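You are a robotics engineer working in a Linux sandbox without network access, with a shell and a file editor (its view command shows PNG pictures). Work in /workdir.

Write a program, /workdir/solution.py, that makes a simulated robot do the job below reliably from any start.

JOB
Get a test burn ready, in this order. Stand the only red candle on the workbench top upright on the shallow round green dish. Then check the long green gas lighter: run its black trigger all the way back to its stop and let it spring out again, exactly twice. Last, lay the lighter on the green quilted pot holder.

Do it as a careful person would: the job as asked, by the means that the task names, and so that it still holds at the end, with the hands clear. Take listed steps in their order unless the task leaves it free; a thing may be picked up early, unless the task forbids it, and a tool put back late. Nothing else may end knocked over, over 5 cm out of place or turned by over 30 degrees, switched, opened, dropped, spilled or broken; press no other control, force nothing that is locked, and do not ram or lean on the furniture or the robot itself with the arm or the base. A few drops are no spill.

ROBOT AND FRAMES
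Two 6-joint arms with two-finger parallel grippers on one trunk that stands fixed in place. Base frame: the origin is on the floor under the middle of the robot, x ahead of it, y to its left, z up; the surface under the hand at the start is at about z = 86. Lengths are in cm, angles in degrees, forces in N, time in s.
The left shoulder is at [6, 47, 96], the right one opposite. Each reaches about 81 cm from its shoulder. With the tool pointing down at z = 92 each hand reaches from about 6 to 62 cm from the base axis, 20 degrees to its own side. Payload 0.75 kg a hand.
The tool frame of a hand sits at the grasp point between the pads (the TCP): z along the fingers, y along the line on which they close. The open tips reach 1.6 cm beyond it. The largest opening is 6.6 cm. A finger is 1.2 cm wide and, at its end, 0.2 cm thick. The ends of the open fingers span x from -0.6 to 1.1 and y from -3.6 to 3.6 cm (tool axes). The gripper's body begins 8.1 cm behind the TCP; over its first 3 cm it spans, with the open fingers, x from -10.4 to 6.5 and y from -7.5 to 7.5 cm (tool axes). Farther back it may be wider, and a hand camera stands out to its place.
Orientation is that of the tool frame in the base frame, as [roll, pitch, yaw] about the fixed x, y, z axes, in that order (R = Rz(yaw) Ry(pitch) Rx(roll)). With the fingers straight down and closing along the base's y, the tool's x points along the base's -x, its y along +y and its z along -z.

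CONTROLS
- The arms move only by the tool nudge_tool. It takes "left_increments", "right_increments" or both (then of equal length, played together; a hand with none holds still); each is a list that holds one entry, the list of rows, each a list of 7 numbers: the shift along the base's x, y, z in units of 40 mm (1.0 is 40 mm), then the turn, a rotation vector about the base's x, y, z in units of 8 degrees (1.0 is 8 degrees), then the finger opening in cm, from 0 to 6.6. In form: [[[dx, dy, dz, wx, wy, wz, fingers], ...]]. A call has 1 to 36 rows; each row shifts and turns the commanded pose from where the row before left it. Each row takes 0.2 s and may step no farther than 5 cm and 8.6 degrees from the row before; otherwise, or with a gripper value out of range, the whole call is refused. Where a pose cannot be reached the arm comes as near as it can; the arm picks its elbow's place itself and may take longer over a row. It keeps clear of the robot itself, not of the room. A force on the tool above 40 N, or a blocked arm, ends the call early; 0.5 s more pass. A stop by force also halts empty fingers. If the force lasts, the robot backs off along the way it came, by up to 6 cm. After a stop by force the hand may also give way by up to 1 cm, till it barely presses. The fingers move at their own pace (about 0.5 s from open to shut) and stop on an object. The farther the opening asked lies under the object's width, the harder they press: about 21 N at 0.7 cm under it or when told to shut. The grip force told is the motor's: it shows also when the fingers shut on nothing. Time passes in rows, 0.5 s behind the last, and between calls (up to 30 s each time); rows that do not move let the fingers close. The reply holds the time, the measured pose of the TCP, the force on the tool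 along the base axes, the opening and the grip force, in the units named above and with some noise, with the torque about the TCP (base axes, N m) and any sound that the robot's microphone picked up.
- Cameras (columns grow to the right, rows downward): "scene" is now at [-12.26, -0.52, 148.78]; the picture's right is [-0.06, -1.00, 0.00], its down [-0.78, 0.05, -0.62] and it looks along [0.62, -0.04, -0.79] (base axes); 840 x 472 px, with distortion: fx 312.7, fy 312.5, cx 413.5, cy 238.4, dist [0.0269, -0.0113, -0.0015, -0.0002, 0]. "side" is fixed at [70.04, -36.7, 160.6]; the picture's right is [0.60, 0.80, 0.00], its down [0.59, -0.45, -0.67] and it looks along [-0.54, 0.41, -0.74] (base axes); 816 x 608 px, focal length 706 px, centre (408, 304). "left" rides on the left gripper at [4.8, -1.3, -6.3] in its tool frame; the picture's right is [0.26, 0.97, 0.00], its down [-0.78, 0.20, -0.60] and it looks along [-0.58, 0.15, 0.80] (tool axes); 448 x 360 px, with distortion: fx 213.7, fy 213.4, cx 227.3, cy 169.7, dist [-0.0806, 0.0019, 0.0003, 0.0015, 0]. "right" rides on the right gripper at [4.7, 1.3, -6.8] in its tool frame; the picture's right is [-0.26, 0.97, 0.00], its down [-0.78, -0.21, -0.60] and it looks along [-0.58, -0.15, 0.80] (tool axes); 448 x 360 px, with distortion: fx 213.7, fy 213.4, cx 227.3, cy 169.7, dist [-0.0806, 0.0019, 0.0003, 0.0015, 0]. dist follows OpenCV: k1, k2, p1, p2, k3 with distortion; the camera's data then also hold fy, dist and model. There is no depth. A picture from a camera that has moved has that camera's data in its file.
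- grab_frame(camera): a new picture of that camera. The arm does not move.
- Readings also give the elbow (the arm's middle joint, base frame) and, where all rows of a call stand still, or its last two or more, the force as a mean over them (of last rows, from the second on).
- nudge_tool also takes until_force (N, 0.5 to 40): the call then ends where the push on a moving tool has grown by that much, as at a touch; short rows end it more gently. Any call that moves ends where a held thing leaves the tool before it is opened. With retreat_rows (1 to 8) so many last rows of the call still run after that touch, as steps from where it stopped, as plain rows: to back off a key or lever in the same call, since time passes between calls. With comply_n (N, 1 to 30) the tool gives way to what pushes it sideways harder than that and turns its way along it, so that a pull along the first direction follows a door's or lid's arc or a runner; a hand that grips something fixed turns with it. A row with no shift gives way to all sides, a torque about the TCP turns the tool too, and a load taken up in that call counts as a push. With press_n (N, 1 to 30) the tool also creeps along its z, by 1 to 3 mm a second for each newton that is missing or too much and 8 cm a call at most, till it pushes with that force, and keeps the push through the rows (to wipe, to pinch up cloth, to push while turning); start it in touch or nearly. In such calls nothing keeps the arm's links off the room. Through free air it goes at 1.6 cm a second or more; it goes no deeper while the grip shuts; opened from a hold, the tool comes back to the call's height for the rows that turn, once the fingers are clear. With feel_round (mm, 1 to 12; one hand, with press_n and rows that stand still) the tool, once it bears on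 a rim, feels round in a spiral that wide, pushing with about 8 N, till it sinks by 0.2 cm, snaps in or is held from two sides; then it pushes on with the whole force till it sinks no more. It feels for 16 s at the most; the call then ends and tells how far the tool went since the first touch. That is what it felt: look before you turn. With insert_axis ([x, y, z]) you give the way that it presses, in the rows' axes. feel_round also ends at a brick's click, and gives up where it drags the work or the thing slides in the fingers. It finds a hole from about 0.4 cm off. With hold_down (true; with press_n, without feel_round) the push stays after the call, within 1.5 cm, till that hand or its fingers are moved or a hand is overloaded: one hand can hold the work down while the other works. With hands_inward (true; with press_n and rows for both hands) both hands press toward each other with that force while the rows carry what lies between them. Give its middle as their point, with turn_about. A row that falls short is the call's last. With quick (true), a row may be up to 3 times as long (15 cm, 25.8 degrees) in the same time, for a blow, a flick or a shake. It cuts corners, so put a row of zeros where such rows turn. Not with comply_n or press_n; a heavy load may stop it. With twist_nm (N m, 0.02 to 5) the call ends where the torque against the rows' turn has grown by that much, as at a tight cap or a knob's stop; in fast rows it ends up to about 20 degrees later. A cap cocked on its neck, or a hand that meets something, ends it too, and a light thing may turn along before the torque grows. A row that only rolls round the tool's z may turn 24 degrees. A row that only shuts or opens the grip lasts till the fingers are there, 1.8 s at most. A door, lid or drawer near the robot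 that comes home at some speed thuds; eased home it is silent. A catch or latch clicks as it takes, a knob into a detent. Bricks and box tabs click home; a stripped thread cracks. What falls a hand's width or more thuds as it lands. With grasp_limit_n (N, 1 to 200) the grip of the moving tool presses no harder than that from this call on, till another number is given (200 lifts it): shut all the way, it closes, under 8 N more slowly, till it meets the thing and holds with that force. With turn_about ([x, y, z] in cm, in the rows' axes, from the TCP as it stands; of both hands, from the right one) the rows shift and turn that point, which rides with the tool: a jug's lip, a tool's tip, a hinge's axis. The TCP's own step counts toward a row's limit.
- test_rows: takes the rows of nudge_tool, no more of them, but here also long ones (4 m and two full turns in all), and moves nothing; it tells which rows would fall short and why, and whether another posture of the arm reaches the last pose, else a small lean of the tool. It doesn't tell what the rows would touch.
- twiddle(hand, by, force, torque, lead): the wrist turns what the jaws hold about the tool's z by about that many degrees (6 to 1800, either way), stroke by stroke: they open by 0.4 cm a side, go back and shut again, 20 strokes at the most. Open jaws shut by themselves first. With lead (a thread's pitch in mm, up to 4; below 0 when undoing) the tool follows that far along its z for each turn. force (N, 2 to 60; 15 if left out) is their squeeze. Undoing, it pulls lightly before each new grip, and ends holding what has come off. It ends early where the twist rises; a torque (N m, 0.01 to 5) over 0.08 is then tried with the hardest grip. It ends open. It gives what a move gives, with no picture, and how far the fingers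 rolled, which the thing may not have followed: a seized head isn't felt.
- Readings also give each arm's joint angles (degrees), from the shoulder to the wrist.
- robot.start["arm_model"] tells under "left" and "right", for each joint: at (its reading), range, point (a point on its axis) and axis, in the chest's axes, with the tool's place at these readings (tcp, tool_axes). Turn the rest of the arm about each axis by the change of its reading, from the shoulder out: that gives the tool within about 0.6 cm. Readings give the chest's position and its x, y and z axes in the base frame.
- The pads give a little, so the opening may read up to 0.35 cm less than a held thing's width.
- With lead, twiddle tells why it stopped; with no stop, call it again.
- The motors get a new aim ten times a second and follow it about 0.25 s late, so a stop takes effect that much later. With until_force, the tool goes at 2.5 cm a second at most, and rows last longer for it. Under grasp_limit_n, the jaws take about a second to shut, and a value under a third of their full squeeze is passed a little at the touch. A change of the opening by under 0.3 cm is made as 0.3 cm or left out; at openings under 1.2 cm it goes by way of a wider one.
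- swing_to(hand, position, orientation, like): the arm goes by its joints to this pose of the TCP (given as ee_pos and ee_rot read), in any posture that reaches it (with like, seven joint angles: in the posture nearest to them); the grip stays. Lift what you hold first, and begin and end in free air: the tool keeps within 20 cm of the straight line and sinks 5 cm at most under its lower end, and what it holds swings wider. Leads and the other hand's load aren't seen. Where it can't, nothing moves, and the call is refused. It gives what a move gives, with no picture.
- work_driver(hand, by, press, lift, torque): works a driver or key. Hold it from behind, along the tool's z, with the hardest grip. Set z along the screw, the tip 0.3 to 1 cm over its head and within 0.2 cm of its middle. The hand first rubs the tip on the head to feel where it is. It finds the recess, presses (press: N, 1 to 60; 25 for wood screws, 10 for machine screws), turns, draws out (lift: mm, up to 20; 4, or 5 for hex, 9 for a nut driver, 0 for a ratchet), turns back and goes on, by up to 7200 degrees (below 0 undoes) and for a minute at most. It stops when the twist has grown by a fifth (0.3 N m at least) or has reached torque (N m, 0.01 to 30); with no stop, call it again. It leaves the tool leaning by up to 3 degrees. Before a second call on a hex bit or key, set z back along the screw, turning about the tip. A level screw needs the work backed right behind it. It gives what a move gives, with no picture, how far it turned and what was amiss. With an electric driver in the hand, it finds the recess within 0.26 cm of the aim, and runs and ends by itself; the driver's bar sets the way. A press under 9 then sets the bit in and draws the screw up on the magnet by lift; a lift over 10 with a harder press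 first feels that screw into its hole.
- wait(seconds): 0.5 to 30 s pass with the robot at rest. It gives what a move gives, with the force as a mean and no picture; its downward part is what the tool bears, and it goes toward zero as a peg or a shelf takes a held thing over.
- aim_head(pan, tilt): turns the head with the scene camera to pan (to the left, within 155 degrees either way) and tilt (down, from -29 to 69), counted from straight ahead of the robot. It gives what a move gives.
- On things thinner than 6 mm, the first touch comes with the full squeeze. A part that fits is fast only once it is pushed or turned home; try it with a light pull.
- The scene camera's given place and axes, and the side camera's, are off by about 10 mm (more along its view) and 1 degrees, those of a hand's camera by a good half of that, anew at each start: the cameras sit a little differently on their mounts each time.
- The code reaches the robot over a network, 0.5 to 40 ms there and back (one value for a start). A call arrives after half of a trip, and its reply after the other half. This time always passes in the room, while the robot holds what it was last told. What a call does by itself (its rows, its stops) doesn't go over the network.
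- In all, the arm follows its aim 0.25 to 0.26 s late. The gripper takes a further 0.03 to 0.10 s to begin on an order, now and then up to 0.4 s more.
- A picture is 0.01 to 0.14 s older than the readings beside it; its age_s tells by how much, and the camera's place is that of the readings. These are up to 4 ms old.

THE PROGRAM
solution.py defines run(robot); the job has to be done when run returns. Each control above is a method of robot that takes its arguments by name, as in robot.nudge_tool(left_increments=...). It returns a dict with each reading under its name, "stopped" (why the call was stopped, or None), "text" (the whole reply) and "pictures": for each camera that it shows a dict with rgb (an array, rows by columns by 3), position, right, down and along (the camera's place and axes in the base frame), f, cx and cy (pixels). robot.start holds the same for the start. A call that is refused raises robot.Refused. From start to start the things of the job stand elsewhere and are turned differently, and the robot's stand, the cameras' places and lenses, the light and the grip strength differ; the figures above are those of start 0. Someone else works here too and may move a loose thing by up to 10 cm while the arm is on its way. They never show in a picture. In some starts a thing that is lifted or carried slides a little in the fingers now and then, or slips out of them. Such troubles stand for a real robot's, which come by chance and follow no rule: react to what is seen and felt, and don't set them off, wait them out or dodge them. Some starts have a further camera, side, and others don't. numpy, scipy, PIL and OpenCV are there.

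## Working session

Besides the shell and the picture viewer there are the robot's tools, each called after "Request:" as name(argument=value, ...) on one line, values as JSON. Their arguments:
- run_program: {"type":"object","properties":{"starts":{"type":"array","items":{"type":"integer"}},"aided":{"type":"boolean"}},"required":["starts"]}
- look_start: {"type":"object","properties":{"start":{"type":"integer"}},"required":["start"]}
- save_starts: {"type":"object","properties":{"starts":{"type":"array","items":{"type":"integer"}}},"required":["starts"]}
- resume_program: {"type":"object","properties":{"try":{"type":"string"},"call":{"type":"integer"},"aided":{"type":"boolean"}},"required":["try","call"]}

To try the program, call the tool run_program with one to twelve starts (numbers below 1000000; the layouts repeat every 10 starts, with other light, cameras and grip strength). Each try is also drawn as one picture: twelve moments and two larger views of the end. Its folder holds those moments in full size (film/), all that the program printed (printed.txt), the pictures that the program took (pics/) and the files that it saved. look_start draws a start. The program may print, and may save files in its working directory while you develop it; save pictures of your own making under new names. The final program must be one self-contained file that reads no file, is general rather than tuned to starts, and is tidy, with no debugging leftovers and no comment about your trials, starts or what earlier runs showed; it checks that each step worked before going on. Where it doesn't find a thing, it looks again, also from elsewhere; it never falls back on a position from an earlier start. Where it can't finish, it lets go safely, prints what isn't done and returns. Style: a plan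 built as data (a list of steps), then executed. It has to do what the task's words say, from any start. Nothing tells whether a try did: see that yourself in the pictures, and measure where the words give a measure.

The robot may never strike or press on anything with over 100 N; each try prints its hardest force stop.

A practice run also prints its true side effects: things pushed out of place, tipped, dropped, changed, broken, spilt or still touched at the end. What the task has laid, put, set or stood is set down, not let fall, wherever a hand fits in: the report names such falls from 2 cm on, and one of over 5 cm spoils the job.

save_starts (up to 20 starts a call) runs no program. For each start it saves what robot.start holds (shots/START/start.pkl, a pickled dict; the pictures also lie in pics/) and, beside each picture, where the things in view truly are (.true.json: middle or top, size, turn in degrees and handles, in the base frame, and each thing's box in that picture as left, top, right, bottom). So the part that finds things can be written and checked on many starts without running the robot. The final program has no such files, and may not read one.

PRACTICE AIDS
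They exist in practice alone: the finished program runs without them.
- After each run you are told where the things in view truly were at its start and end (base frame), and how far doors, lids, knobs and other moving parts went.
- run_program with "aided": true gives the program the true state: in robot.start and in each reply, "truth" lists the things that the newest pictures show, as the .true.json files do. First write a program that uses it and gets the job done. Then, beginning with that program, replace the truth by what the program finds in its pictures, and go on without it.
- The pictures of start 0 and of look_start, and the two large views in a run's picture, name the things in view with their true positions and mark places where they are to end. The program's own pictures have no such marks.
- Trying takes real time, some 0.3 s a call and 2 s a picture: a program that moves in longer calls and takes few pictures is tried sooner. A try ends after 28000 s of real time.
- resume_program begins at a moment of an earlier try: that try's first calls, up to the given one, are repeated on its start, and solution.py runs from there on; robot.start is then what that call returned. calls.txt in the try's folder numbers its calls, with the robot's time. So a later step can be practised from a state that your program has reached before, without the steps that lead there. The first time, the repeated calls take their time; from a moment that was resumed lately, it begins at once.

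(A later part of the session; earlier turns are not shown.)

View /workdir/v/a.png

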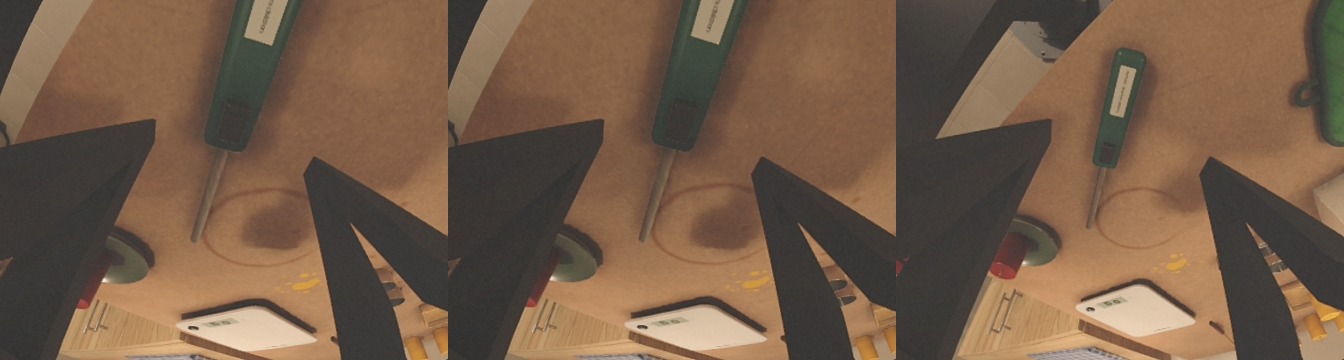

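Request:
run_program(starts=[60,61,62,63,64,65,66,67,68,70,71,72], aided=false)

```text
start 60: the program ran to its end; ended at 152 s after 144 calls; force stops 0; side effects: none; picture: runs/020_start60/film.png
truly, at the start (base frame, cm): red candle middle [44.3, 0.7, 89.2], turned 28.0 degrees; candle dish middle [30.1, -22.3, 86.8], turned -101.0 degrees; lighter trigger middle [26.6, 0.3, 88.4], slid to -0.0 (shut 0.0, open 0.5); long gas lighter middle [26.0, 1.9, 87.0], turned 19.0 degrees; pot holder middle [32.0, 31.9, 86.6], turned 73.0 degrees; wicked tealight cup middle [51.5, 8.6, 87.3], turned -90.0 degrees; silicone candle mould middle [55.5, 18.0, 89.4], turned -90.0 degrees; wicked tealight cup middle [51.9, 2.8, 87.3], turned -90.0 degrees; wicked tealight cup middle [57.7, 8.6, 87.3], turned -90.0 degrees; kitchen scale tare button middle [49.1, -24.9, 87.9], slid to -0.0 (shut 0.0, open 0.2); wicked tealight cup middle [58.1, 2.8, 87.3], turned -90.0 degrees; packing drawer middle [43.2, -0.1, 73.1], slid to 0.0 (shut 0.0, open 38.0); kitchen scale middle [58.0, -19.9, 86.9], turned -93.0 degrees
truly, at the end (base frame, cm): red candle middle [29.4, -22.6, 89.7], turned 28.0 degrees; candle dish middle [30.1, -22.3, 86.8], turned -102.0 degrees; lighter trigger middle [33.1, 32.4, 89.5], slid to -0.0 (shut 0.0, open 0.5); long gas lighter middle [32.2, 33.9, 88.1], turned 32.0 degrees; pot holder middle [32.0, 31.9, 86.6], turned 73.0 degrees; enamel saucepan middle [60.6, 64.5, 90.4], turned 52.0 degrees; tool drawer middle [43.2, 59.7, 73.1], slid to 0.0 (shut 0.0, open 38.0)
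truly, parts that move: lighter trigger slides from 0 (shut) to 5 (open) mm: -0 at the start, -0 to 5 on the way, -0 at the end; kitchen scale tare button slides from 0 (shut) to 2 (open) mm: -0 at the start, -0 to -0 on the way, -0 at the end; packing drawer slides from 0 (shut) to 380 (open) mm: 0 at the start, 0 to 0 on the way, 0 at the end; tool drawer slides from 0 (shut) to 380 (open) mm: 0 at the start, 0 to 0 on the way, 0 at the end
Done.

start 61: the program ran to its end; ended at 152 s after 154 calls; force stops 0; side effects: none; picture: runs/020_start61/film.png
truly, at the start (base frame, cm): red candle middle [35.8, -24.5, 89.2], turned -10.0 degrees; candle dish middle [24.5, -31.7, 86.8], turned -179.0 degrees; lighter trigger middle [33.2, -2.2, 88.4], slid to -0.0 (shut 0.0, open 0.5); long gas lighter middle [32.8, -3.9, 87.0], turned 167.0 degrees; pot holder middle [33.4, 30.0, 86.6], turned 10.0 degrees; kitchen scale tare button middle [42.0, -30.1, 87.9], slid to -0.0 (shut 0.0, open 0.2); kitchen scale middle [50.9, -25.0, 86.9], turned -93.0 degrees; wicked tealight cup middle [44.4, 3.5, 87.3], turned -90.0 degrees; wicked tealight cup middle [44.8, -2.3, 87.3], turned -90.0 degrees; wicked tealight cup middle [50.6, 3.5, 87.3], turned -90.0 degrees; nail middle [52.7, 15.2, 90.2], turned -90.0 degrees; wicked tealight cup middle [51.0, -2.3, 87.3], turned -90.0 degrees; nail middle [52.7, 20.8, 90.2], turned -90.0 degrees; silicone candle mould middle [55.5, 18.0, 89.4], turned -90.0 degrees; nail middle [58.3, 15.2, 90.2], turned -90.0 degrees; nail middle [58.3, 20.8, 90.2], turned -90.0 degrees
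truly, at the end (base frame, cm): red candle middle [24.4, -32.2, 89.7], turned -10.0 degrees; candle dish middle [24.5, -31.7, 86.8], turned -179.0 degrees; lighter trigger middle [33.2, 28.5, 89.4], slid to -0.0 (shut 0.0, open 0.5); long gas lighter middle [32.3, 27.1, 88.0], turned 146.0 degrees; pot holder middle [33.4, 30.0, 86.6], turned 10.0 degrees; enamel saucepan middle [60.6, 64.5, 90.4], turned 52.0 degrees; tool drawer middle [43.2, 59.7, 73.1], slid to 0.0 (shut 0.0, open 38.0); kitchen scale tare button middle [42.0, -30.1, 87.9], slid to -0.0 (shut 0.0, open 0.2)
truly, parts that move: lighter trigger slides from 0 (shut) to 5 (open) mm: -0 at the start, -0 to 5 on the way, -0 at the end; kitchen scale tare button slides from 0 (shut) to 2 (open) mm: -0 at the start, -0 to -0 on the way, -0 at the end; tool drawer slides from 0 (shut) to 380 (open) mm: 0 at the start, 0 to 0 on the way, 0 at the end; packing drawer slides from 0 (shut) to 380 (open) mm: 0 at the start, 0 to 0 on the way, 0 at the end
Done.

start 62: the program ran to its end; ended at 134 s after 130 calls; force stops 0; side effects: none; picture: runs/020_start62/film.png
truly, at the start (base frame, cm): red candle middle [40.7, 1.6, 89.2], turned -141.0 degrees; candle dish middle [33.2, -22.9, 86.8], turned 177.0 degrees; lighter trigger middle [25.1, 18.3, 88.4], slid to -0.0 (shut 0.0, open 0.5); long gas lighter middle [26.1, 16.8, 87.0], turned -147.0 degrees; pot holder middle [31.5, 42.4, 86.6], turned 16.0 degrees; nail middle [52.7, 30.8, 90.2], turned -90.0 degrees; silicone candle mould middle [55.5, 28.0, 89.4], turned -90.0 degrees; kitchen scale tare button middle [43.8, -20.0, 87.9], slid to -0.0 (shut 0.0, open 0.2); wicked tealight cup middle [46.2, 13.5,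 87.3], turned -90.0 degrees; kitchen scale middle [52.7, -15.0, 86.9], turned -93.0 degrees; wicked tealight cup middle [52.4, 13.5, 87.3], turned -90.0 degrees; wicked tealight cup middle [46.6, 7.7, 87.3], turned -90.0 degrees; wicked tealight cup middle [52.8, 7.7, 87.3], turned -90.0 degrees; enamel saucepan middle [60.6, 74.5, 90.4], turned 52.0 degrees
truly, at the end (base frame, cm): red candle middle [32.9, -22.6, 89.7], turned -141.0 degrees; candle dish middle [33.2, -22.9, 86.8], turned 177.0 degrees; lighter trigger middle [32.6, 41.1, 89.4], slid to -0.0 (shut 0.0, open 0.5); long gas lighter middle [31.9, 39.6, 88.0], turned 157.0 degrees; pot holder middle [31.5, 42.4, 86.6], turned 16.0 degrees; enamel saucepan middle [60.6, 74.5, 90.4], turned 52.0 degrees; tool drawer middle [43.2, 69.7, 73.1], slid to 0.0 (shut 0.0, open 38.0)
truly, parts that move: lighter trigger slides from 0 (shut) to 5 (open) mm: -0 at the start, -0 to 5 on the way, -0 at the end; kitchen scale tare button slides from 0 (shut) to 2 (open) mm: -0 at the start, -0 to -0 on the way, -0 at the end; tool drawer slides from 0 (shut) to 380 (open) mm: 0 at the start, 0 to 0 on the way, 0 at the end; packing drawer slides from 0 (shut) to 380 (open) mm: 0 at the start, 0 to 0 on the way, 0 at the end
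Done.

start 63: the program ran to its end; ended at 160 s after 153 calls; force stops 0; side effects: none; picture: runs/020_start63/film.png
truly, at the start (base frame, cm): red candle middle [46.4, 0.1, 89.2], turned 80.0 degrees; candle dish middle [31.6, -19.4, 86.8], turned 133.0 degrees; lighter trigger middle [37.3, -0.8, 88.4], slid to -0.0 (shut 0.0, open 0.5); long gas lighter middle [37.2, 0.9, 87.0], turned 2.0 degrees; pot holder middle [40.4, 42.5, 86.6], turned 29.0 degrees; kitchen scale tare button middle [47.9, -20.1, 87.9], slid to -0.0 (shut 0.0, open 0.2); wicked tealight cup middle [50.7, 7.7, 87.3], turned -90.0 degrees; wicked tealight cup middle [50.3, 13.5, 87.3], turned -90.0 degrees; kitchen scale middle [56.8, -15.0, 86.9], turned -93.0 degrees; wicked tealight cup middle [56.9, 7.7, 87.3], turned -90.0 degrees; wicked tealight cup middle [56.5, 13.5, 87.3], turned -90.0 degrees; nail middle [57.7, 25.2, 90.2], turned -90.0 degrees; second mould cavity middle [57.7, 25.2, 87.1], slid to -0.0 (shut 0.0, open 0.0); nail middle [57.7, 30.8, 90.2], turned -90.0 degrees; packing drawer middle [48.2, 9.9, 73.1], slid to 0.0 (shut 0.0, open 38.0); silicone candle mould middle [60.5, 28.0, 89.4], turned -90.0 degrees
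truly, at the end (base frame, cm): red candle middle [31.6, -19.8, 89.7], turned 80.0 degrees; candle dish middle [31.6, -19.4, 86.8], turned 133.0 degrees; lighter trigger middle [40.8, 41.8, 89.4], slid to -0.0 (shut 0.0, open 0.5); long gas lighter middle [41.2, 43.5, 88.1], turned -10.0 degrees; pot holder middle [40.4, 42.5, 86.6], turned 29.0 degrees; enamel saucepan middle [65.6, 74.5, 90.4], turned 52.0 degrees; tool drawer middle [48.3, 69.7, 73.1], slid to 0.0 (shut 0.0, open 38.0)
truly, parts that move: lighter trigger slides from 0 (shut) to 5 (open) mm: -0 at the start, -0 to 5 on the way, -0 at the end; kitchen scale tare button slides from 0 (shut) to 2 (open) mm: -0 at the start, -0 to -0 on the way, -0 at the end; second mould cavity slides from 0 (shut) to 0 (open) mm: -0 at the start, -0 to -0 on the way, -0 at the end; packing drawer slides from 0 (shut) to 380 (open) mm: 0 at the start, 0 to 0 on the way, 0 at the end; tool drawer slides from 0 (shut) to 380 (open) mm: 0 at the start, 0 to 0 on the way, 0 at the end; fourth mould cavity slides from 0 (shut) to 0 (open) mm: -0 at the start, -0 to -0 on the way, -0 at the end; first mould cavity slides from 0 (shut) to 0 (open) mm: -0 at the start, -0 to -0 on the way, -0 at the end
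Done.

start 64: the program ran to its end; ended at 153 s after 145 calls; force stops 0; side effects: none; picture: runs/020_start64/film.png
truly, at the start (base frame, cm): red candle middle [46.0, -10.9, 89.2], turned -139.0 degrees; candle dish middle [34.5, -24.4, 86.8], turned -19.0 degrees; lighter trigger middle [43.3, 6.2, 88.4], slid to -0.0 (shut 0.0, open 0.5); long gas lighter middle [41.6, 6.0, 87.0], turned 96.0 degrees; pot holder middle [33.6, 20.7, 86.6], turned -178.0 degrees; nail middle [57.7, 20.2, 90.2], turned -90.0 degrees; wicked tealight cup middle [56.5, 2.5, 87.3], turned -90.0 degrees; nail middle [57.7, 25.8, 90.2], turned -90.0 degrees; wicked tealight cup middle [56.9, -3.3, 87.3], turned -90.0 degrees; silicone candle mould middle [60.5, 23.0, 89.4], turned -90.0 degrees; packing drawer middle [48.2, 4.9, 73.1], slid to 0.0 (shut 0.0, open 38.0); nail middle [63.3, 20.2, 90.2], turned -90.0 degrees; wicked tealight cup middle [62.7, 2.5, 87.3], turned -90.0 degrees; nail middle [63.3, 25.8, 90.2], turned -90.0 degrees; wicked tealight cup middle [63.1, -3.3, 87.3], turned -90.0 degrees
truly, at the end (base frame, cm): red candle middle [34.1, -23.9, 89.7], turned -139.0 degrees; candle dish middle [34.5, -24.4, 86.8], turned -19.0 degrees; lighter trigger middle [34.0, 21.8, 89.4], slid to -0.0 (shut 0.0, open 0.5); long gas lighter middle [32.7, 20.7, 88.1], turned 129.0 degrees; pot holder middle [33.6, 20.7, 86.6], turned -178.0 degrees; enamel saucepan middle [65.6, 69.5, 90.4], turned 52.0 degrees; tool drawer middle [48.2, 64.7, 73.1], slid to 0.0 (shut 0.0, open 38.0); kitchen scale tare button middle [54.1, -31.1, 87.9], slid to -0.0 (shut 0.0, open 0.2)
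truly, parts that move: lighter trigger slides from 0 (shut) to 5 (open) mm: -0 at the start, -0 to 5 on the way, -0 at the end; packing drawer slides from 0 (shut) to 380 (open) mm: 0 at the start, 0 to 0 on the way, 0 at the end; tool drawer slides from 0 (shut) to 380 (open) mm: 0 at the start, 0 to 0 on the way, 0 at the end; kitchen scale tare button slides from 0 (shut) to 2 (open) mm: -0 at the start, -0 to -0 on the way, -0 at the end
Done.

start 65: the program ran to its end; ended at 136 s after 132 calls; force stops 0; side effects: none; picture: runs/020_start65/film.png
truly, at the start (base frame, cm): red candle middle [55.2, -7.0, 89.2], turned 96.0 degrees; candle dish middle [39.8, -18.0, 86.8], turned -97.0 degrees; lighter trigger middle [40.3, 11.4, 88.4], slid to -0.0 (shut 0.0, open 0.5); long gas lighter middle [41.5, 10.2, 87.0], turned -135.0 degrees; pot holder middle [42.5, 39.2, 86.6], turned -68.0 degrees; wicked tealight cup middle [55.5, 8.5, 87.3], turned -90.0 degrees; nail middle [62.7, 20.2, 90.2], turned -90.0 degrees; nail middle [62.7, 25.8, 90.2], turned -90.0 degrees; wicked tealight cup middle [55.9, 2.7, 87.3], turned -90.0 degrees; silicone candle mould middle [65.5, 23.0, 89.4], turned -90.0 degrees; wicked tealight cup middle [61.7, 8.5, 87.3], turned -90.0 degrees; nail middle [68.3, 20.2, 90.2], turned -90.0 degrees; nail middle [68.3, 25.8, 90.2], turned -90.0 degrees; fourth mould cavity middle [68.3, 20.2, 87.1], slid to -0.0 (shut 0.0, open 0.0); wicked tealight cup middle [62.1, 2.7, 87.3], turned -90.0 degrees; packing drawer middle [53.2, 4.9, 73.1], slid to 0.0 (shut 0.0, open 38.0)
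truly, at the end (base frame, cm): red candle middle [39.2, -17.6, 89.7], turned 98.0 degrees; candle dish middle [39.8, -18.0, 86.8], turned -97.0 degrees; lighter trigger middle [41.1, 39.0, 89.5], slid to -0.0 (shut 0.0, open 0.5); long gas lighter middle [40.8, 37.3, 88.1], turned 168.0 degrees; pot holder middle [42.5, 39.2, 86.6], turned -68.0 degrees; tool drawer middle [53.2, 64.7, 73.1], slid to 0.0 (shut 0.0, open 38.0); enamel saucepan middle [70.6, 69.5, 90.4], turned 52.0 degrees
truly, parts that move: lighter trigger slides from 0 (shut) to 5 (open) mm: -0 at the start, -0 to 5 on the way, -0 at the end; fourth mould cavity slides from 0 (shut) to 0 (open) mm: -0 at the start, -0 to -0 on the way, -0 at the end; packing drawer slides from 0 (shut) to 380 (open) mm: 0 at the start, 0 to 0 on the way, 0 at the end; tool drawer slides from 0 (shut) to 380 (open) mm: 0 at the start, 0 to 0 on the way, 0 at the end; kitchen scale tare button slides from 0 (shut) to 2 (open) mm: -0 at the start, -0 to -0 on the way, -0 at the end
Done.

start 66: the program ran to its end; ended at 211 s after 210 calls; force stops 0; side effects: none; picture: runs/020_start66/film.png
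truly, at the start (base frame, cm): red candle middle [51.6, -20.7, 89.2], turned -88.0 degrees; candle dish middle [40.5, -13.6, 86.8], turned -83.0 degrees; lighter trigger middle [31.2, 3.6, 88.4], slid to -0.0 (shut 0.0, open 0.5); long gas lighter middle [30.3, 5.0, 87.0], turned 31.0 degrees; pot holder middle [39.7, 28.0, 86.6], turned 147.0 degrees; nail middle [57.7, 15.2, 90.2], turned -90.0 degrees; silicone candle mould middle [60.5, 18.0, 89.4], turned -90.0 degrees; nail middle [63.3, 15.2, 90.2], turned -90.0 degrees; wicked tealight cup middle [61.0, 3.5, 87.3], turned -90.0 degrees; wicked tealight cup middle [61.4, -2.3, 87.3], turned -90.0 degrees; packing drawer middle [48.2, -0.1, 73.1], slid to 0.0 (shut 0.0, open 38.0); wicked tealight cup middle [67.2, 3.5, 87.3], turned -90.0 degrees; wicked tealight cup middle [67.6, -2.3, 87.3], turned -90.0 degrees
truly, at the end (base frame, cm): red candle middle [40.7, -13.6, 89.7], turned -88.0 degrees; candle dish middle [40.5, -13.6, 86.8], turned -83.0 degrees; lighter trigger middle [40.8, 28.2, 89.4], slid to -0.0 (shut 0.0, open 0.5); long gas lighter middle [40.4, 29.9, 88.1], turned 10.0 degrees; pot holder middle [39.7, 28.0, 86.6], turned 147.0 degrees; enamel saucepan middle [65.6, 64.5, 90.4], turned 52.0 degrees; tool drawer middle [48.2, 59.7, 73.1], slid to 0.0 (shut 0.0, open 38.0)
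truly, parts that move: lighter trigger slides from 0 (shut) to 5 (open) mm: -0 at the start, -0 to 5 on the way, -0 at the end; packing drawer slides from 0 (shut) to 380 (open) mm: 0 at the start, 0 to 0 on the way, 0 at the end; tool drawer slides from 0 (shut) to 380 (open) mm: 0 at the start, 0 to 0 on the way, 0 at the end; kitchen scale tare button slides from 0 (shut) to 2 (open) mm: -0 at the start, -0 to -0 on the way, -0 at the end
Trying to lay the lighter on the pot holder: the pot holder could not be reached and made out from above
Done.

start 67: the program ran to its end; ended at 142 s after 136 calls; force stops 0; side effects: none; picture: runs/020_start67/film.png
truly, at the start (base frame, cm): red candle middle [48.3, -2.6, 89.2], turned 32.0 degrees; candle dish middle [34.7, -17.4, 86.8], turned -122.0 degrees; lighter trigger middle [32.7, 2.1, 88.4], slid to -0.0 (shut 0.0, open 0.5); long gas lighter middle [32.2, 3.7, 87.0], turned 18.0 degrees; pot holder middle [44.2, 42.4, 86.6], turned -3.0 degrees; wicked tealight cup middle [56.5, 10.5, 87.3], turned -90.0 degrees; silicone candle mould middle [60.5, 28.0, 89.4], turned -90.0 degrees; wicked tealight cup middle [56.9, 4.7, 87.3], turned -90.0 degrees; wicked tealight cup middle [62.7, 10.5, 87.3], turned -90.0 degrees; wicked tealight cup middle [63.1, 4.7, 87.3], turned -90.0 degrees; packing drawer middle [48.2, 9.9, 73.1], slid to 0.0 (shut 0.0, open 38.0)
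truly, at the end (base frame, cm): red candle middle [34.3, -17.2, 89.7], turned 35.0 degrees; candle dish middle [34.7, -17.4, 86.8], turned -122.0 degrees; lighter trigger middle [44.6, 40.8, 89.5], slid to -0.0 (shut 0.0, open 0.5); long gas lighter middle [43.4, 42.1, 88.1], turned 42.0 degrees; pot holder middle [44.2, 42.4, 86.6], turned -3.0 degrees; enamel saucepan middle [65.6, 74.5, 90.4], turned 52.0 degrees; tool drawer middle [48.2, 69.7, 73.1], slid to 0.0 (shut 0.0, open 38.0)
truly, parts that move: lighter trigger slides from 0 (shut) to 5 (open) mm: -0 at the start, -0 to 5 on the way, -0 at the end; packing drawer slides from 0 (shut) to 380 (open) mm: 0 at the start, 0 to 0 on the way, 0 at the end; tool drawer slides from 0 (shut) to 380 (open) mm: 0 at the start, 0 to 0 on the way, 0 at the end; kitchen scale tare button slides from 0 (shut) to 2 (open) mm: -0 at the start, -0 to -0 on the way, -0 at the end
Done.

start 68: the program ran to its end; ended at 166 s after 153 calls; force stops 0; side effects: none; picture: runs/020_start68/film.png
truly, at the start (base frame, cm): red candle middle [42.0, 9.7, 89.2], turned 126.0 degrees; candle dish middle [25.8, -15.7, 86.8], turned 128.0 degrees; lighter trigger middle [29.0, 5.4, 88.4], slid to -0.0 (shut 0.0, open 0.5); long gas lighter middle [28.1, 6.9, 87.0], turned 31.0 degrees; pot holder middle [32.3, 43.0, 86.6], turned 13.0 degrees; nail middle [52.7, 25.8, 90.2], turned -90.0 degrees; nail middle [52.7, 20.2, 90.2], turned -90.0 degrees; nail middle [58.3, 25.8, 90.2], turned -90.0 degrees; silicone candle mould middle [55.5, 23.0, 89.4], turned -90.0 degrees; nail middle [58.3, 20.2, 90.2], turned -90.0 degrees; kitchen scale tare button middle [49.1, -21.3, 87.9], slid to -0.0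 (shut 0.0, open 0.2); wicked tealight cup middle [51.5, 12.3, 87.3], turned -90.0 degrees; wicked tealight cup middle [51.9, 6.5, 87.3], turned -90.0 degrees; wicked tealight cup middle [57.7, 12.3, 87.3], turned -90.0 degrees; kitchen scale middle [58.0, -16.2, 86.9], turned -93.0 degrees; wicked tealight cup middle [58.1, 6.5, 87.3], turned -90.0 degrees
truly, at the end (base frame, cm): red candle middle [25.6, -15.4, 89.7], turned 111.0 degrees; candle dish middle [25.8, -15.7, 86.8], turned 128.0 degrees; lighter trigger middle [32.2, 41.0, 89.5], slid to -0.0 (shut 0.0, open 0.5); long gas lighter middle [30.8, 42.0, 88.1], turned 56.0 degrees; pot holder middle [32.3, 43.0, 86.6], turned 13.0 degrees; enamel saucepan middle [60.6, 69.5, 90.4], turned 52.0 degrees; tool drawer middle [43.2, 64.7, 73.1], slid to 0.0 (shut 0.0, open 38.0)
truly, parts that move: lighter trigger slides from 0 (shut) to 5 (open) mm: -0 at the start, -0 to 5 on the way, -0 at the end; kitchen scale tare button slides from 0 (shut) to 2 (open) mm: -0 at the start, -0 to -0 on the way, -0 at the end; tool drawer slides from 0 (shut) to 380 (open) mm: 0 at the start, 0 to 0 on the way, 0 at the end; packing drawer slides from 0 (shut) to 380 (open) mm: 0 at the start, 0 to 0 on the way, 0 at the end
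Done.

start 70: the program ran to its end; ended at 164 s after 135 calls; force stops 0; side effects: none; picture: runs/020_start70/film.png
truly, at the start (base frame, cm): red candle middle [44.3, 0.7, 89.2], turned 28.0 degrees; candle dish middle [30.1, -22.3, 86.8], turned -102.0 degrees; lighter trigger middle [26.6, 0.3, 88.4], slid to -0.0 (shut 0.0, open 0.5); long gas lighter middle [26.0, 1.9, 87.0], turned 19.0 degrees; pot holder middle [32.0, 31.9, 86.6], turned 73.0 degrees; nail middle [52.7, 15.2, 90.2], turned -90.0 degrees; wicked tealight cup middle [51.5, 8.6, 87.3], turned -90.0 degrees; wicked tealight cup middle [51.9, 2.8, 87.3], turned -90.0 degrees; kitchen scale tare button middle [49.1, -25.0, 87.9], slid to -0.0 (shut 0.0, open 0.2); silicone candle mould middle [55.5, 18.0, 89.4], turned -90.0 degrees; wicked tealight cup middle [57.7, 8.6, 87.3], turned -90.0 degrees; wicked tealight cup middle [58.1, 2.8, 87.3], turned -90.0 degrees; kitchen scale middle [58.0, -19.9, 86.9], turned -93.0 degrees; packing drawer middle [43.2, -0.1, 73.1], slid to 0.0 (shut 0.0, open 38.0)
truly, at the end (base frame, cm): red candle middle [29.6, -22.5, 89.7], turned 28.0 degrees; candle dish middle [30.1, -22.3, 86.8], turned -102.0 degrees; lighter trigger middle [26.6, 0.3, 88.4], slid to -0.0 (shut 0.0, open 0.5); long gas lighter middle [26.0, 1.9, 87.0], turned 20.0 degrees; pot holder middle [32.0, 31.9, 86.6], turned 73.0 degrees; enamel saucepan middle [60.6, 64.5, 90.4], turned 52.0 degrees; tool drawer middle [43.2, 59.7, 73.1], slid to 0.0 (shut 0.0, open 38.0)
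truly, parts that move: lighter trigger slides from 0 (shut) to 5 (open) mm: -0 at the start, -0 to 2.5 on the way, -0 at the end; kitchen scale tare button slides from 0 (shut) to 2 (open) mm: -0 at the start, -0 to -0 on the way, -0 at the end; packing drawer slides from 0 (shut) to 380 (open) mm: 0 at the start, 0 to 0 on the way, 0 at the end; tool drawer slides from 0 (shut) to 380 (open) mm: 0 at the start, 0 to 0 on the way, 0 at the end
Trying to work the trigger the first time: the check did not pass
Trying to work the trigger the first time: the check did not pass
Trying to work the trigger the first time: the check did not pass
Trying to work the trigger the first time: the check did not pass
Not done: work the trigger the first time; work the trigger the second time; lay the lighter on the pot holder; leave both in place with the hands clear

start 71: the program ran to its end; ended at 140 s after 141 calls; force stops 0; side effects: none; picture: runs/020_start71/film.png
truly, at the start (base frame, cm): red candle middle [35.8, -24.5, 89.2], turned -10.0 degrees; candle dish middle [24.5, -31.7, 86.8], turned -179.0 degrees; lighter trigger middle [33.2, -2.2, 88.4], slid to -0.0 (shut 0.0, open 0.5); long gas lighter middle [32.8, -3.9, 87.0], turned 167.0 degrees; pot holder middle [33.4, 30.0, 86.6], turned 10.0 degrees; wicked tealight cup middle [44.4, 3.5, 87.3], turned -90.0 degrees; wicked tealight cup middle [44.8, -2.3, 87.3], turned -90.0 degrees; kitchen scale tare button middle [42.0, -30.0, 87.9], slid to -0.0 (shut 0.0, open 0.2); wicked tealight cup middle [50.6, 3.5, 87.3], turned -90.0 degrees; wicked tealight cup middle [51.0, -2.3, 87.3], turned -90.0 degrees; kitchen scale middle [50.9, -25.0, 86.9], turned -93.0 degrees; nail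 middle [52.7, 20.8, 90.2], turned -90.0 degrees; silicone candle mould middle [55.5, 18.0, 89.4], turned -90.0 degrees; packing drawer middle [43.2, -0.1, 73.1], slid to 0.0 (shut 0.0, open 38.0)
truly, at the end (base frame, cm): red candle middle [24.4, -32.1, 89.7], turned -10.0 degrees; candle dish middle [24.5, -31.7, 86.8], turned -179.0 degrees; lighter trigger middle [33.3, 28.3, 89.4], slid to -0.0 (shut 0.0, open 0.5); long gas lighter middle [32.3, 27.0, 88.0], turned 145.0 degrees; pot holder middle [33.4, 30.0, 86.6], turned 10.0 degrees; enamel saucepan middle [60.6, 64.5, 90.4], turned 52.0 degrees; tool drawer middle [43.2, 59.7, 73.1], slid to 0.0 (shut 0.0, open 38.0); kitchen scale tare button middle [42.0, -30.0, 87.9], slid to -0.0 (shut 0.0, open 0.2)
truly, parts that move: lighter trigger slides from 0 (shut) to 5 (open) mm: -0 at the start, -0 to 5 on the way, -0 at the end; kitchen scale tare button slides from 0 (shut) to 2 (open) mm: -0 at the start, -0 to -0 on the way, -0 at the end; packing drawer slides from 0 (shut) to 380 (open) mm: 0 at the start, 0 to 0 on the way, 0 at the end; tool drawer slides from 0 (shut) to 380 (open) mm: 0 at the start, 0 to 0 on the way, 0 at the end
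Done.

start 72: the program ran to its end; ended at 141 s after 132 calls; force stops 0; side effects: none; picture: runs/020_start72/film.png
truly, at the start (base frame, cm): red candle middle [40.7, 1.6, 89.2], turned -141.0 degrees; candle dish middle [33.2, -22.9, 86.8], turned 177.0 degrees; lighter trigger middle [25.1, 18.3, 88.4], slid to -0.0 (shut 0.0, open 0.5); long gas lighter middle [26.1, 16.8, 87.0], turned -147.0 degrees; pot holder middle [31.5, 42.4, 86.6], turned 16.0 degrees; silicone candle mould middle [55.5, 28.0, 89.4], turned -90.0 degrees; kitchen scale tare button middle [43.8, -20.0, 87.9], slid to -0.0 (shut 0.0, open 0.2); nail middle [58.3, 25.2, 90.2], turned -90.0 degrees; wicked tealight cup middle [46.2, 13.5, 87.3], turned -90.0 degrees; kitchen scale middle [52.7, -15.0, 86.9], turned -93.0 degrees; wicked tealight cup middle [52.4, 13.5, 87.3], turned -90.0 degrees; wicked tealight cup middle [46.6, 7.7, 87.3], turned -90.0 degrees; wicked tealight cup middle [52.8, 7.7, 87.3], turned -90.0 degrees; enamel saucepan middle [60.6, 74.5, 90.4], turned 52.0 degrees; battery cap middle [72.1, 53.2, 87.0], turned 167.0 degrees
truly, at the end (base frame, cm): red candle middle [32.9, -22.7, 89.7], turned -137.0 degrees; candle dish middle [33.2, -22.9, 86.8], turned 177.0 degrees; lighter trigger middle [32.4, 41.4, 89.4], slid to -0.0 (shut 0.0, open 0.5); long gas lighter middle [31.8, 39.8, 88.0], turned 158.0 degrees; pot holder middle [31.5, 42.4, 86.6], turned 16.0 degrees; enamel saucepan middle [60.6, 74.5, 90.4], turned 52.0 degrees; tool drawer middle [43.2, 69.7, 73.1], slid to 0.0 (shut 0.0, open 38.0)
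truly, parts that move: lighter trigger slides from 0 (shut) to 5 (open) mm: -0 at the start, -0 to 5 on the way, -0 at the end; kitchen scale tare button slides from 0 (shut) to 2 (open) mm: -0 at the start, -0 to -0 on the way, -0 at the end; tool drawer slides from 0 (shut) to 380 (open) mm: 0 at the start, 0 to 0 on the way, 0 at the end; packing drawer slides from 0 (shut) to 380 (open) mm: 0 at the start, 0 to 0 on the way, 0 at the end
Done.
```

```bash
cd /workdir && python3 rep.py 020 | sed 's/carry \[0 0\] rel \[\] //; s/ f-//g; s/\([0-9]\.[0-9][0-9]\)[0-9]*/\1/g'
```

```text
020_start60 r28/0 r9/-132 r9/-133 l8/-4  [c12 e18 F25 dz0.42] [c8 e15 F20 dz0.41] q {'dish': 0.57, 'cand': 0.84, 'gas': 0.64, 'hold': 0.84} Fmax 24 [] [0.98, 1.0]
020_start61 r16/0 r16/0 r9/20 r12/20 l16/130  [c8 e15 F26 dz0.43] [c8 e15 F26 dz0.46] q {'dish': 0.67, 'cand': 0.71, 'gas': 0.71, 'hold': 0.86} Fmax 26 [] [0.97, 0.98]
020_start62 r28/0 l0/-3 l0/0 l0/-3  [c12 e18 F24 dz0.44] [c12 e18 F23 dz0.44] q {'dish': 0.84, 'cand': 0.77, 'gas': 0.59, 'hold': 0.9} Fmax 31 [] [1.0, 1.0]
020_start63 r32/0 l24/-31 l24/-32 l28/-36  [c8 e15 F24 dz0.44] [c8 e15 F21 dz0.42] q {'dish': 0.76, 'cand': 0.92, 'gas': 0.89, 'hold': 0.85} Fmax 26 [] [1.0, 0.96]
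020_start64 r16/0 l18/51 l21/52 l28/61  [c12 e21 F31 dz0.49] [c12 e21 F30 dz0.61] q {'dish': 0.84, 'cand': 0.86, 'gas': 0.73, 'hold': 0.84} Fmax 24 [] [1.0, 1.0]
020_start65 r28/0 l6/4 l6/-2 l0/4  [c8 e15 F24 dz0.35] [c8 e15 F22 dz0.33] q {'dish': 0.91, 'cand': 0.78, 'gas': 0.74, 'hold': 0.9} Fmax 26 [] [1.0, 0.92]
020_start66 r16/0 l9/0 l9/4 l12/0 l12/0  [c8 e18 F23 dz0.52] [c8 e15 F22 dz0.47] q {'dish': 0.78, 'cand': 0.74, 'gas': 0.71, 'hold': 0.66} Fmax 22 [] [1.0, 1.0]
020_start67 r28/0 l15/-11 l12/-10 l16/-13  [c8 e15 F23 dz0.38] [c8 e15 F21 dz0.41] q {'dish': 0.78, 'cand': 0.77, 'gas': 0.76, 'hold': 0.84} Fmax 21 [] [0.98, 0.98]
020_start68 r40/0 l48/-29 l3/1 l0/0 l0/1  [c12 e18 F29 dz0.41] [c12 e18 F28 dz0.48] q {'dish': 0.64, 'cand': 0.96, 'gas': 0.63, 'hold': 0.82} Fmax 24 [] [1.0, 1.0]
020_start70 r24/0 r9/-133 r9/-135 r9/-135 r9/-135  [c- e8 F22 dz0.21] [c- e8 F17 dz0.17] [c- e12 F23 dz0.23] [c- e8 F24 dz0.18] q {'dish': 0.92, 'cand': 0.96, 'gas': 0.9} Fmax 24 [] [1.0, 0.90]
020_start71 r16/0 r15/17 r12/21 l8/131  [c8 e15 F21 dz0.40] [c8 e12 F22 dz0.40] q {'dish': 0.51, 'cand': 0.76, 'gas': 0.77, 'hold': 0.86} Fmax 27 [] [0.98, 1.0]
020_start72 r24/0 l0/-1 l0/4 l0/5 l0/3  [c8 e15 F24 dz0.42] [c8 e15 F27 dz0.44] q {'dish': 0.86, 'cand': 0.69, 'gas': 0.57, 'hold': 0.86} Fmax 21 [] [1.0, 0.97]
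```

Request:
run_program(starts=[70,66], aided=true)

```text
start 70: the program ran to its end; ended at 190 s after 170 calls; force stops 0; side effects: none; picture: runs/021_start70/film.png
truly, at the start (base frame, cm): red candle middle [44.3, 0.7, 89.2], turned 28.0 degrees; candle dish middle [30.1, -22.3, 86.8], turned -102.0 degrees; lighter trigger middle [26.6, 0.3, 88.4], slid to -0.0 (shut 0.0, open 0.5); long gas lighter middle [26.0, 1.9, 87.0], turned 19.0 degrees; pot holder middle [32.0, 31.9, 86.6], turned 73.0 degrees; nail middle [52.7, 15.2, 90.2], turned -90.0 degrees; wicked tealight cup middle [51.5, 8.6, 87.3], turned -90.0 degrees; wicked tealight cup middle [51.9, 2.8, 87.3], turned -90.0 degrees; kitchen scale tare button middle [49.1, -25.0, 87.9], slid to -0.0 (shut 0.0, open 0.2); silicone candle mould middle [55.5, 18.0, 89.4], turned -90.0 degrees; wicked tealight cup middle [57.7, 8.6, 87.3], turned -90.0 degrees; wicked tealight cup middle [58.1, 2.8, 87.3], turned -90.0 degrees; kitchen scale middle [58.0, -19.9, 86.9], turned -93.0 degrees; packing drawer middle [43.2, -0.1, 73.1], slid to 0.0 (shut 0.0, open 38.0)
truly, at the end (base frame, cm): red candle middle [29.7, -22.5, 89.7], turned 28.0 degrees; candle dish middle [30.1, -22.3, 86.8], turned -102.0 degrees; lighter trigger middle [33.3, 32.4, 89.5], slid to -0.0 (shut 0.0, open 0.5); long gas lighter middle [32.3, 33.8, 88.1], turned 34.0 degrees; pot holder middle [32.0, 31.9, 86.6], turned 73.0 degrees; enamel saucepan middle [60.6, 64.5, 90.4], turned 52.0 degrees; tool drawer middle [43.2, 59.7, 73.1], slid to 0.0 (shut 0.0, open 38.0)
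truly, parts that move: lighter trigger slides from 0 (shut) to 5 (open) mm: -0 at the start, -0 to 5 on the way, -0 at the end; kitchen scale tare button slides from 0 (shut) to 2 (open) mm: -0 at the start, -0 to -0 on the way, -0 at the end; packing drawer slides from 0 (shut) to 380 (open) mm: 0 at the start, 0 to 0 on the way, 0 at the end; tool drawer slides from 0 (shut) to 380 (open) mm: 0 at the start, 0 to 0 on the way, 0 at the end
Trying to work the trigger the second time: the check did not pass
Done.

start 66: the program ran to its end; ended at 215 s after 225 calls; force stops 0; side effects: none; picture: runs/021_start66/film.png
truly, at the start (base frame, cm): red candle middle [51.6, -20.7, 89.2], turned -88.0 degrees; candle dish middle [40.5, -13.6, 86.8], turned -83.0 degrees; lighter trigger middle [31.2, 3.6, 88.4], slid to -0.0 (shut 0.0, open 0.5); long gas lighter middle [30.3, 5.0, 87.0], turned 31.0 degrees; pot holder middle [39.7, 28.0, 86.6], turned 147.0 degrees; nail middle [57.7, 15.2, 90.2], turned -90.0 degrees; silicone candle mould middle [60.5, 18.0, 89.4], turned -90.0 degrees; nail middle [63.3, 15.2, 90.2], turned -90.0 degrees; wicked tealight cup middle [61.0, 3.5, 87.3], turned -90.0 degrees; wicked tealight cup middle [61.4, -2.3, 87.3], turned -90.0 degrees; packing drawer middle [48.2, -0.1, 73.1], slid to 0.0 (shut 0.0, open 38.0); wicked tealight cup middle [67.2, 3.5, 87.3], turned -90.0 degrees; wicked tealight cup middle [67.6, -2.3, 87.3], turned -90.0 degrees
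truly, at the end (base frame, cm): red candle middle [40.9, -13.3, 89.7], turned -89.0 degrees; candle dish middle [40.5, -13.6, 86.8], turned -83.0 degrees; lighter trigger middle [40.7, 28.1, 89.4], slid to -0.0 (shut 0.0, open 0.5); long gas lighter middle [40.3, 29.8, 88.1], turned 11.0 degrees; pot holder middle [39.7, 28.0, 86.6], turned 147.0 degrees; enamel saucepan middle [65.6, 64.5, 90.4], turned 52.0 degrees; tool drawer middle [48.2, 59.7, 73.1], slid to 0.0 (shut 0.0, open 38.0)
truly, parts that move: lighter trigger slides from 0 (shut) to 5 (open) mm: -0 at the start, -0 to 5 on the way, -0 at the end; packing drawer slides from 0 (shut) to 380 (open) mm: 0 at the start, 0 to 0 on the way, 0 at the end; tool drawer slides from 0 (shut) to 380 (open) mm: 0 at the start, 0 to 0 on the way, 0 at the end; kitchen scale tare button slides from 0 (shut) to 2 (open) mm: -0 at the start, -0 to -0 on the way, -0 at the end
Trying to lay the lighter on the pot holder: the pot holder could not be reached and made out from above
Done.
```

```bash
cd /workdir && for r in 020 021; do awk '/STEP work/{f=1} f' runs/${r}_start70/out.txt | grep -E "stroke|aim|FIND" | head -24 | cut -c1-170; echo; done
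```

```text
   FIND long gas lighter q 0.9 [26.74, -3.43, 87.0] x [-0.35, 0.94, 0.0] z [0.0, -0.0, 1.0] err 
   FIND long gas lighter q 1.0 [27.84, -4.01, 87.44] x [-0.3, 0.95, -0.03] z [-0.0, 0.03, 1.0] err 
57 aim r 3  [26.94, -0.89, 91.74] [173.7, -6.5, 107.7] [-1.4, -0.6, 4.9] 0.0 | 
58 aim r 1  [27.15, -0.96, 91.45] [173.8, -6.2, 107.7] [-3.9, -8.4, 1.8] 0.0 | 
59 aim r 1  [27.17, -0.97, 91.45] [173.8, -6.2, 107.7] [-4.6, -9.2, 0.9] 0.0 | 
60 aim r 1  [27.16, -0.95, 91.56] [173.9, -6.2, 107.7] [-8.0, -17.9, -3.5] 0.0 | 
61 stroke r 7 4 [27.25, -0.78, 90.51] [173.8, -6.1, 107.7] [2.3, 5.2, 12.2] 0.0 | 
62 stroke r 7 8 [27.25, -0.81, 90.3] [173.8, -6.2, 107.8] [5.2, 14.5, 16.1] 0.0 | 
63 stroke r 7  [27.1, -1.25, 90.82] [175.0, -4.8, 107.7] [-2.3, -3.0, -6.7] 0.0 | 
64 stroke r 4  [27.27, -0.8, 93.03] [174.3, -5.8, 107.7] [-1.0, -2.2, -10.0] 0.0 | 
   FIND long gas lighter q 1.0 [27.71, -4.17, 87.4] x [-0.3, 0.95, -0.02] z [0.01, 0.03, 1.0] err 
81 aim r 2  [27.2, -1.17, 91.86] [174.1, -6.8, 106.8] [2.7, 3.6, 7.1] 0.0 | 
82 aim r 1  [27.19, -1.11, 91.67] [173.9, -7.0, 106.9] [3.7, 4.3, 6.0] 0.0 | 
83 stroke r 7 4 [27.14, -1.26, 90.45] [174.0, -6.5, 106.9] [3.7, 7.2, 12.5] 0.0 | 
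84 stroke r 7 8 [27.1, -1.25, 90.28] [174.3, -6.3, 107.2] [-0.3, -0.3, 17.7] 0.0 | 
85 stroke r 7  [27.06, -1.23, 90.99] [175.0, -5.9, 107.0] [-5.4, -12.6, -6.7] 0.0 | 
86 stroke r 4  [27.18, -1.04, 92.39] [175.0, -5.8, 107.0] [-0.7, -2.5, -10.0] 0.0 | 
   FIND long gas lighter q 1.0 [27.8, -3.84, 87.39] x [-0.3, 0.95, -0.03] z [0.0, 0.03, 1.0] err 
104 aim r 3  [27.28, -0.86, 91.51] [174.4, -6.4, 106.9] [-6.7, -14.1, -0.5] 0.0 | 
105 stroke r 7 4 [27.34, -0.71, 90.47] [174.3, -6.7, 107.0] [2.1, 6.0, 13.1] 0.0 | 
106 stroke r 7 8 [27.31, -0.78, 90.36] [174.3, -6.7, 107.0] [6.1, 12.6, 14.4] 0.0 | 
107 stroke r 7 12 [27.26, -0.9, 90.24] [174.3, -6.4, 107.1] [5.1, 12.2, 19.6] 0.0 | 
108 stroke r 7  [27.23, -1.02, 91.23] [175.1, -5.4, 107.0] [-3.8, -9.8, -5.7] 0.0 | 
109 stroke r 3  [27.3, -0.67, 92.5] [175.4, -5.6, 106.8] [-0.3, -2.1, -8.9] 0.0 | 

   FIND long gas lighter q 0.9 [26.77, -3.44, 87.0] x [-0.35, 0.94, 0.0] z [0.0, -0.0, 1.0] err [-0.88, -0.56, -0.0]
   FIND long gas lighter q 1.0 [27.88, -3.98, 87.3] x [-0.3, 0.95, -0.03] z [0.01, 0.03, 1.0] err [0.23, -1.11, 0.3]
62 aim r 3  [27.04, -1.06, 91.56] [174.0, -6.3, 107.6] [-2.0, -3.5, 2.9] 0.0 | [26.0, 1.9, 87.0] 19.0 0 -0.0 
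63 aim r 1  [27.11, -1.01, 91.23] [174.0, -6.2, 107.5] [-3.3, -7.2, 2.2] 0.0 | [26.0, 1.9, 87.0] 19.0 0 -0.0 
64 aim r 1  [27.17, -0.94, 91.32] [173.9, -6.4, 107.5] [-9.5, -18.1, -3.0] 0.0 | [26.0, 1.9, 87.0] 19.0 0 -0.0 
65 aim r 1  [27.23, -0.89, 91.57] [174.0, -6.3, 107.4] [-9.8, -18.5, -3.8] 0.0 | [26.0, 1.9, 87.0] 19.0 0 -0.0 
66 stroke r 7 4 [27.3, -0.8, 90.45] [174.1, -6.2, 107.5] [2.6, 7.1, 12.1] 0.0 | [26.0, 2.0, 87.0] 19.0 0 0.04 
67 stroke r 7 8 [27.31, -0.84, 90.25] [174.0, -6.2, 107.6] [7.7, 17.8, 15.8] 0.0 | [26.0, 2.0, 87.0] 19.0 0 0.22 
68 stroke r 7 12 [27.27, -0.93, 90.15] [173.9, -6.1, 107.6] [7.5, 17.2, 19.3] 0.0 | [26.0, 1.9, 87.0] 19.0 0 0.32  heard: click
69 stroke r 7 15 [27.25, -0.98, 90.11] [173.8, -6.2, 107.7] [5.6, 11.8, 21.5] 0.0 | [26.0, 1.9, 87.0] 20.0 0 0.36 
70 stroke r 7 18 [27.22, -1.01, 90.01] [173.7, -6.2, 107.6] [5.9, 12.5, 27.0] 0.0 | [26.0, 1.8, 87.0] 20.0 0 0.48 
71 stroke r 7 21 [27.22, -1.02, 89.98] [173.6, -6.1, 107.6] [5.8, 10.9, 29.8] 0.0 | [25.9, 1.8, 87.0] 20.0 0 0.5 
72 stroke r 7 24 [27.21, -1.02, 89.98] [173.6, -6.1, 107.6] [5.0, 8.5, 32.6] 0.0 | [25.9, 1.8, 87.0] 20.0 0 0.5 
73 stroke r 7  [27.13, -0.98, 90.92] [174.3, -5.6, 107.4] [-6.2, -15.0, -5.5] 0.0 | [26.0, 2.1, 87.0] 20.0 0 -0.0 
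74 stroke r 4  [27.11, -0.87, 92.26] [175.0, -4.9, 107.3] [1.5, 1.6, -7.7] 0.0 | [26.0, 2.1, 87.0] 20.0 0 -0.0 
   FIND long gas lighter q 1.0 [27.81, -3.87, 87.46] x [-0.3, 0.95, -0.03] z [0.01, 0.03, 1.0] err [0.09, -1.22, 0.46]
88 aim r 3  [27.14, -0.8, 91.73] [173.8, -7.0, 107.9] [-2.6, -4.0, 1.2] 0.0 | [26.0, 2.1, 87.0] 20.0 0 -0.0 
89 stroke r 7 4 [27.21, -1.01, 90.41] [174.0, -6.5, 108.0] [3.1, 7.0, 13.9] 0.0 | [26.0, 2.2, 87.0] 20.0 0 0.08 
90 stroke r 7 8 [27.2, -1.0, 90.29] [174.1, -6.5, 108.0] [0.6, 3.4, 16.9] 0.0 | [26.0, 2.2, 87.0] 20.0 0 0.18 
91 stroke r 7  [27.17, -0.95, 91.32] [174.7, -5.7, 107.8] [-6.7, -12.7, -6.4] 0.0 | [26.1, 2.3, 87.0] 20.0 0 -0.0 
92 stroke r 3  [27.08, -0.95, 92.12] [175.1, -5.8, 107.7] [-1.0, -2.4, -9.5] 0.0 | [26.1, 2.3, 87.0] 20.0 0 -0.0 
93 stroke r 2  [27.27, -0.7, 93.62] [173.8, -7.1, 107.8] [0.2, -0.9, -9.2] 0.0 | [26.1, 2.3, 87.0] 20.0 0 -0.0 
   FIND long gas lighter q 1.0 [27.99, -3.53, 87.37] x [-0.31, 0.95, -0.02] z [0.01, 0.03, 1.0] err [0.16, -1.08, 0.37]
113 aim r 3  [27.36, -0.47, 91.63] [174.1, -7.0, 107.8] [1.2, 4.7, 6.4] 0.0 | [26.1, 2.3, 87.0] 20.0 0 -0.0 
```

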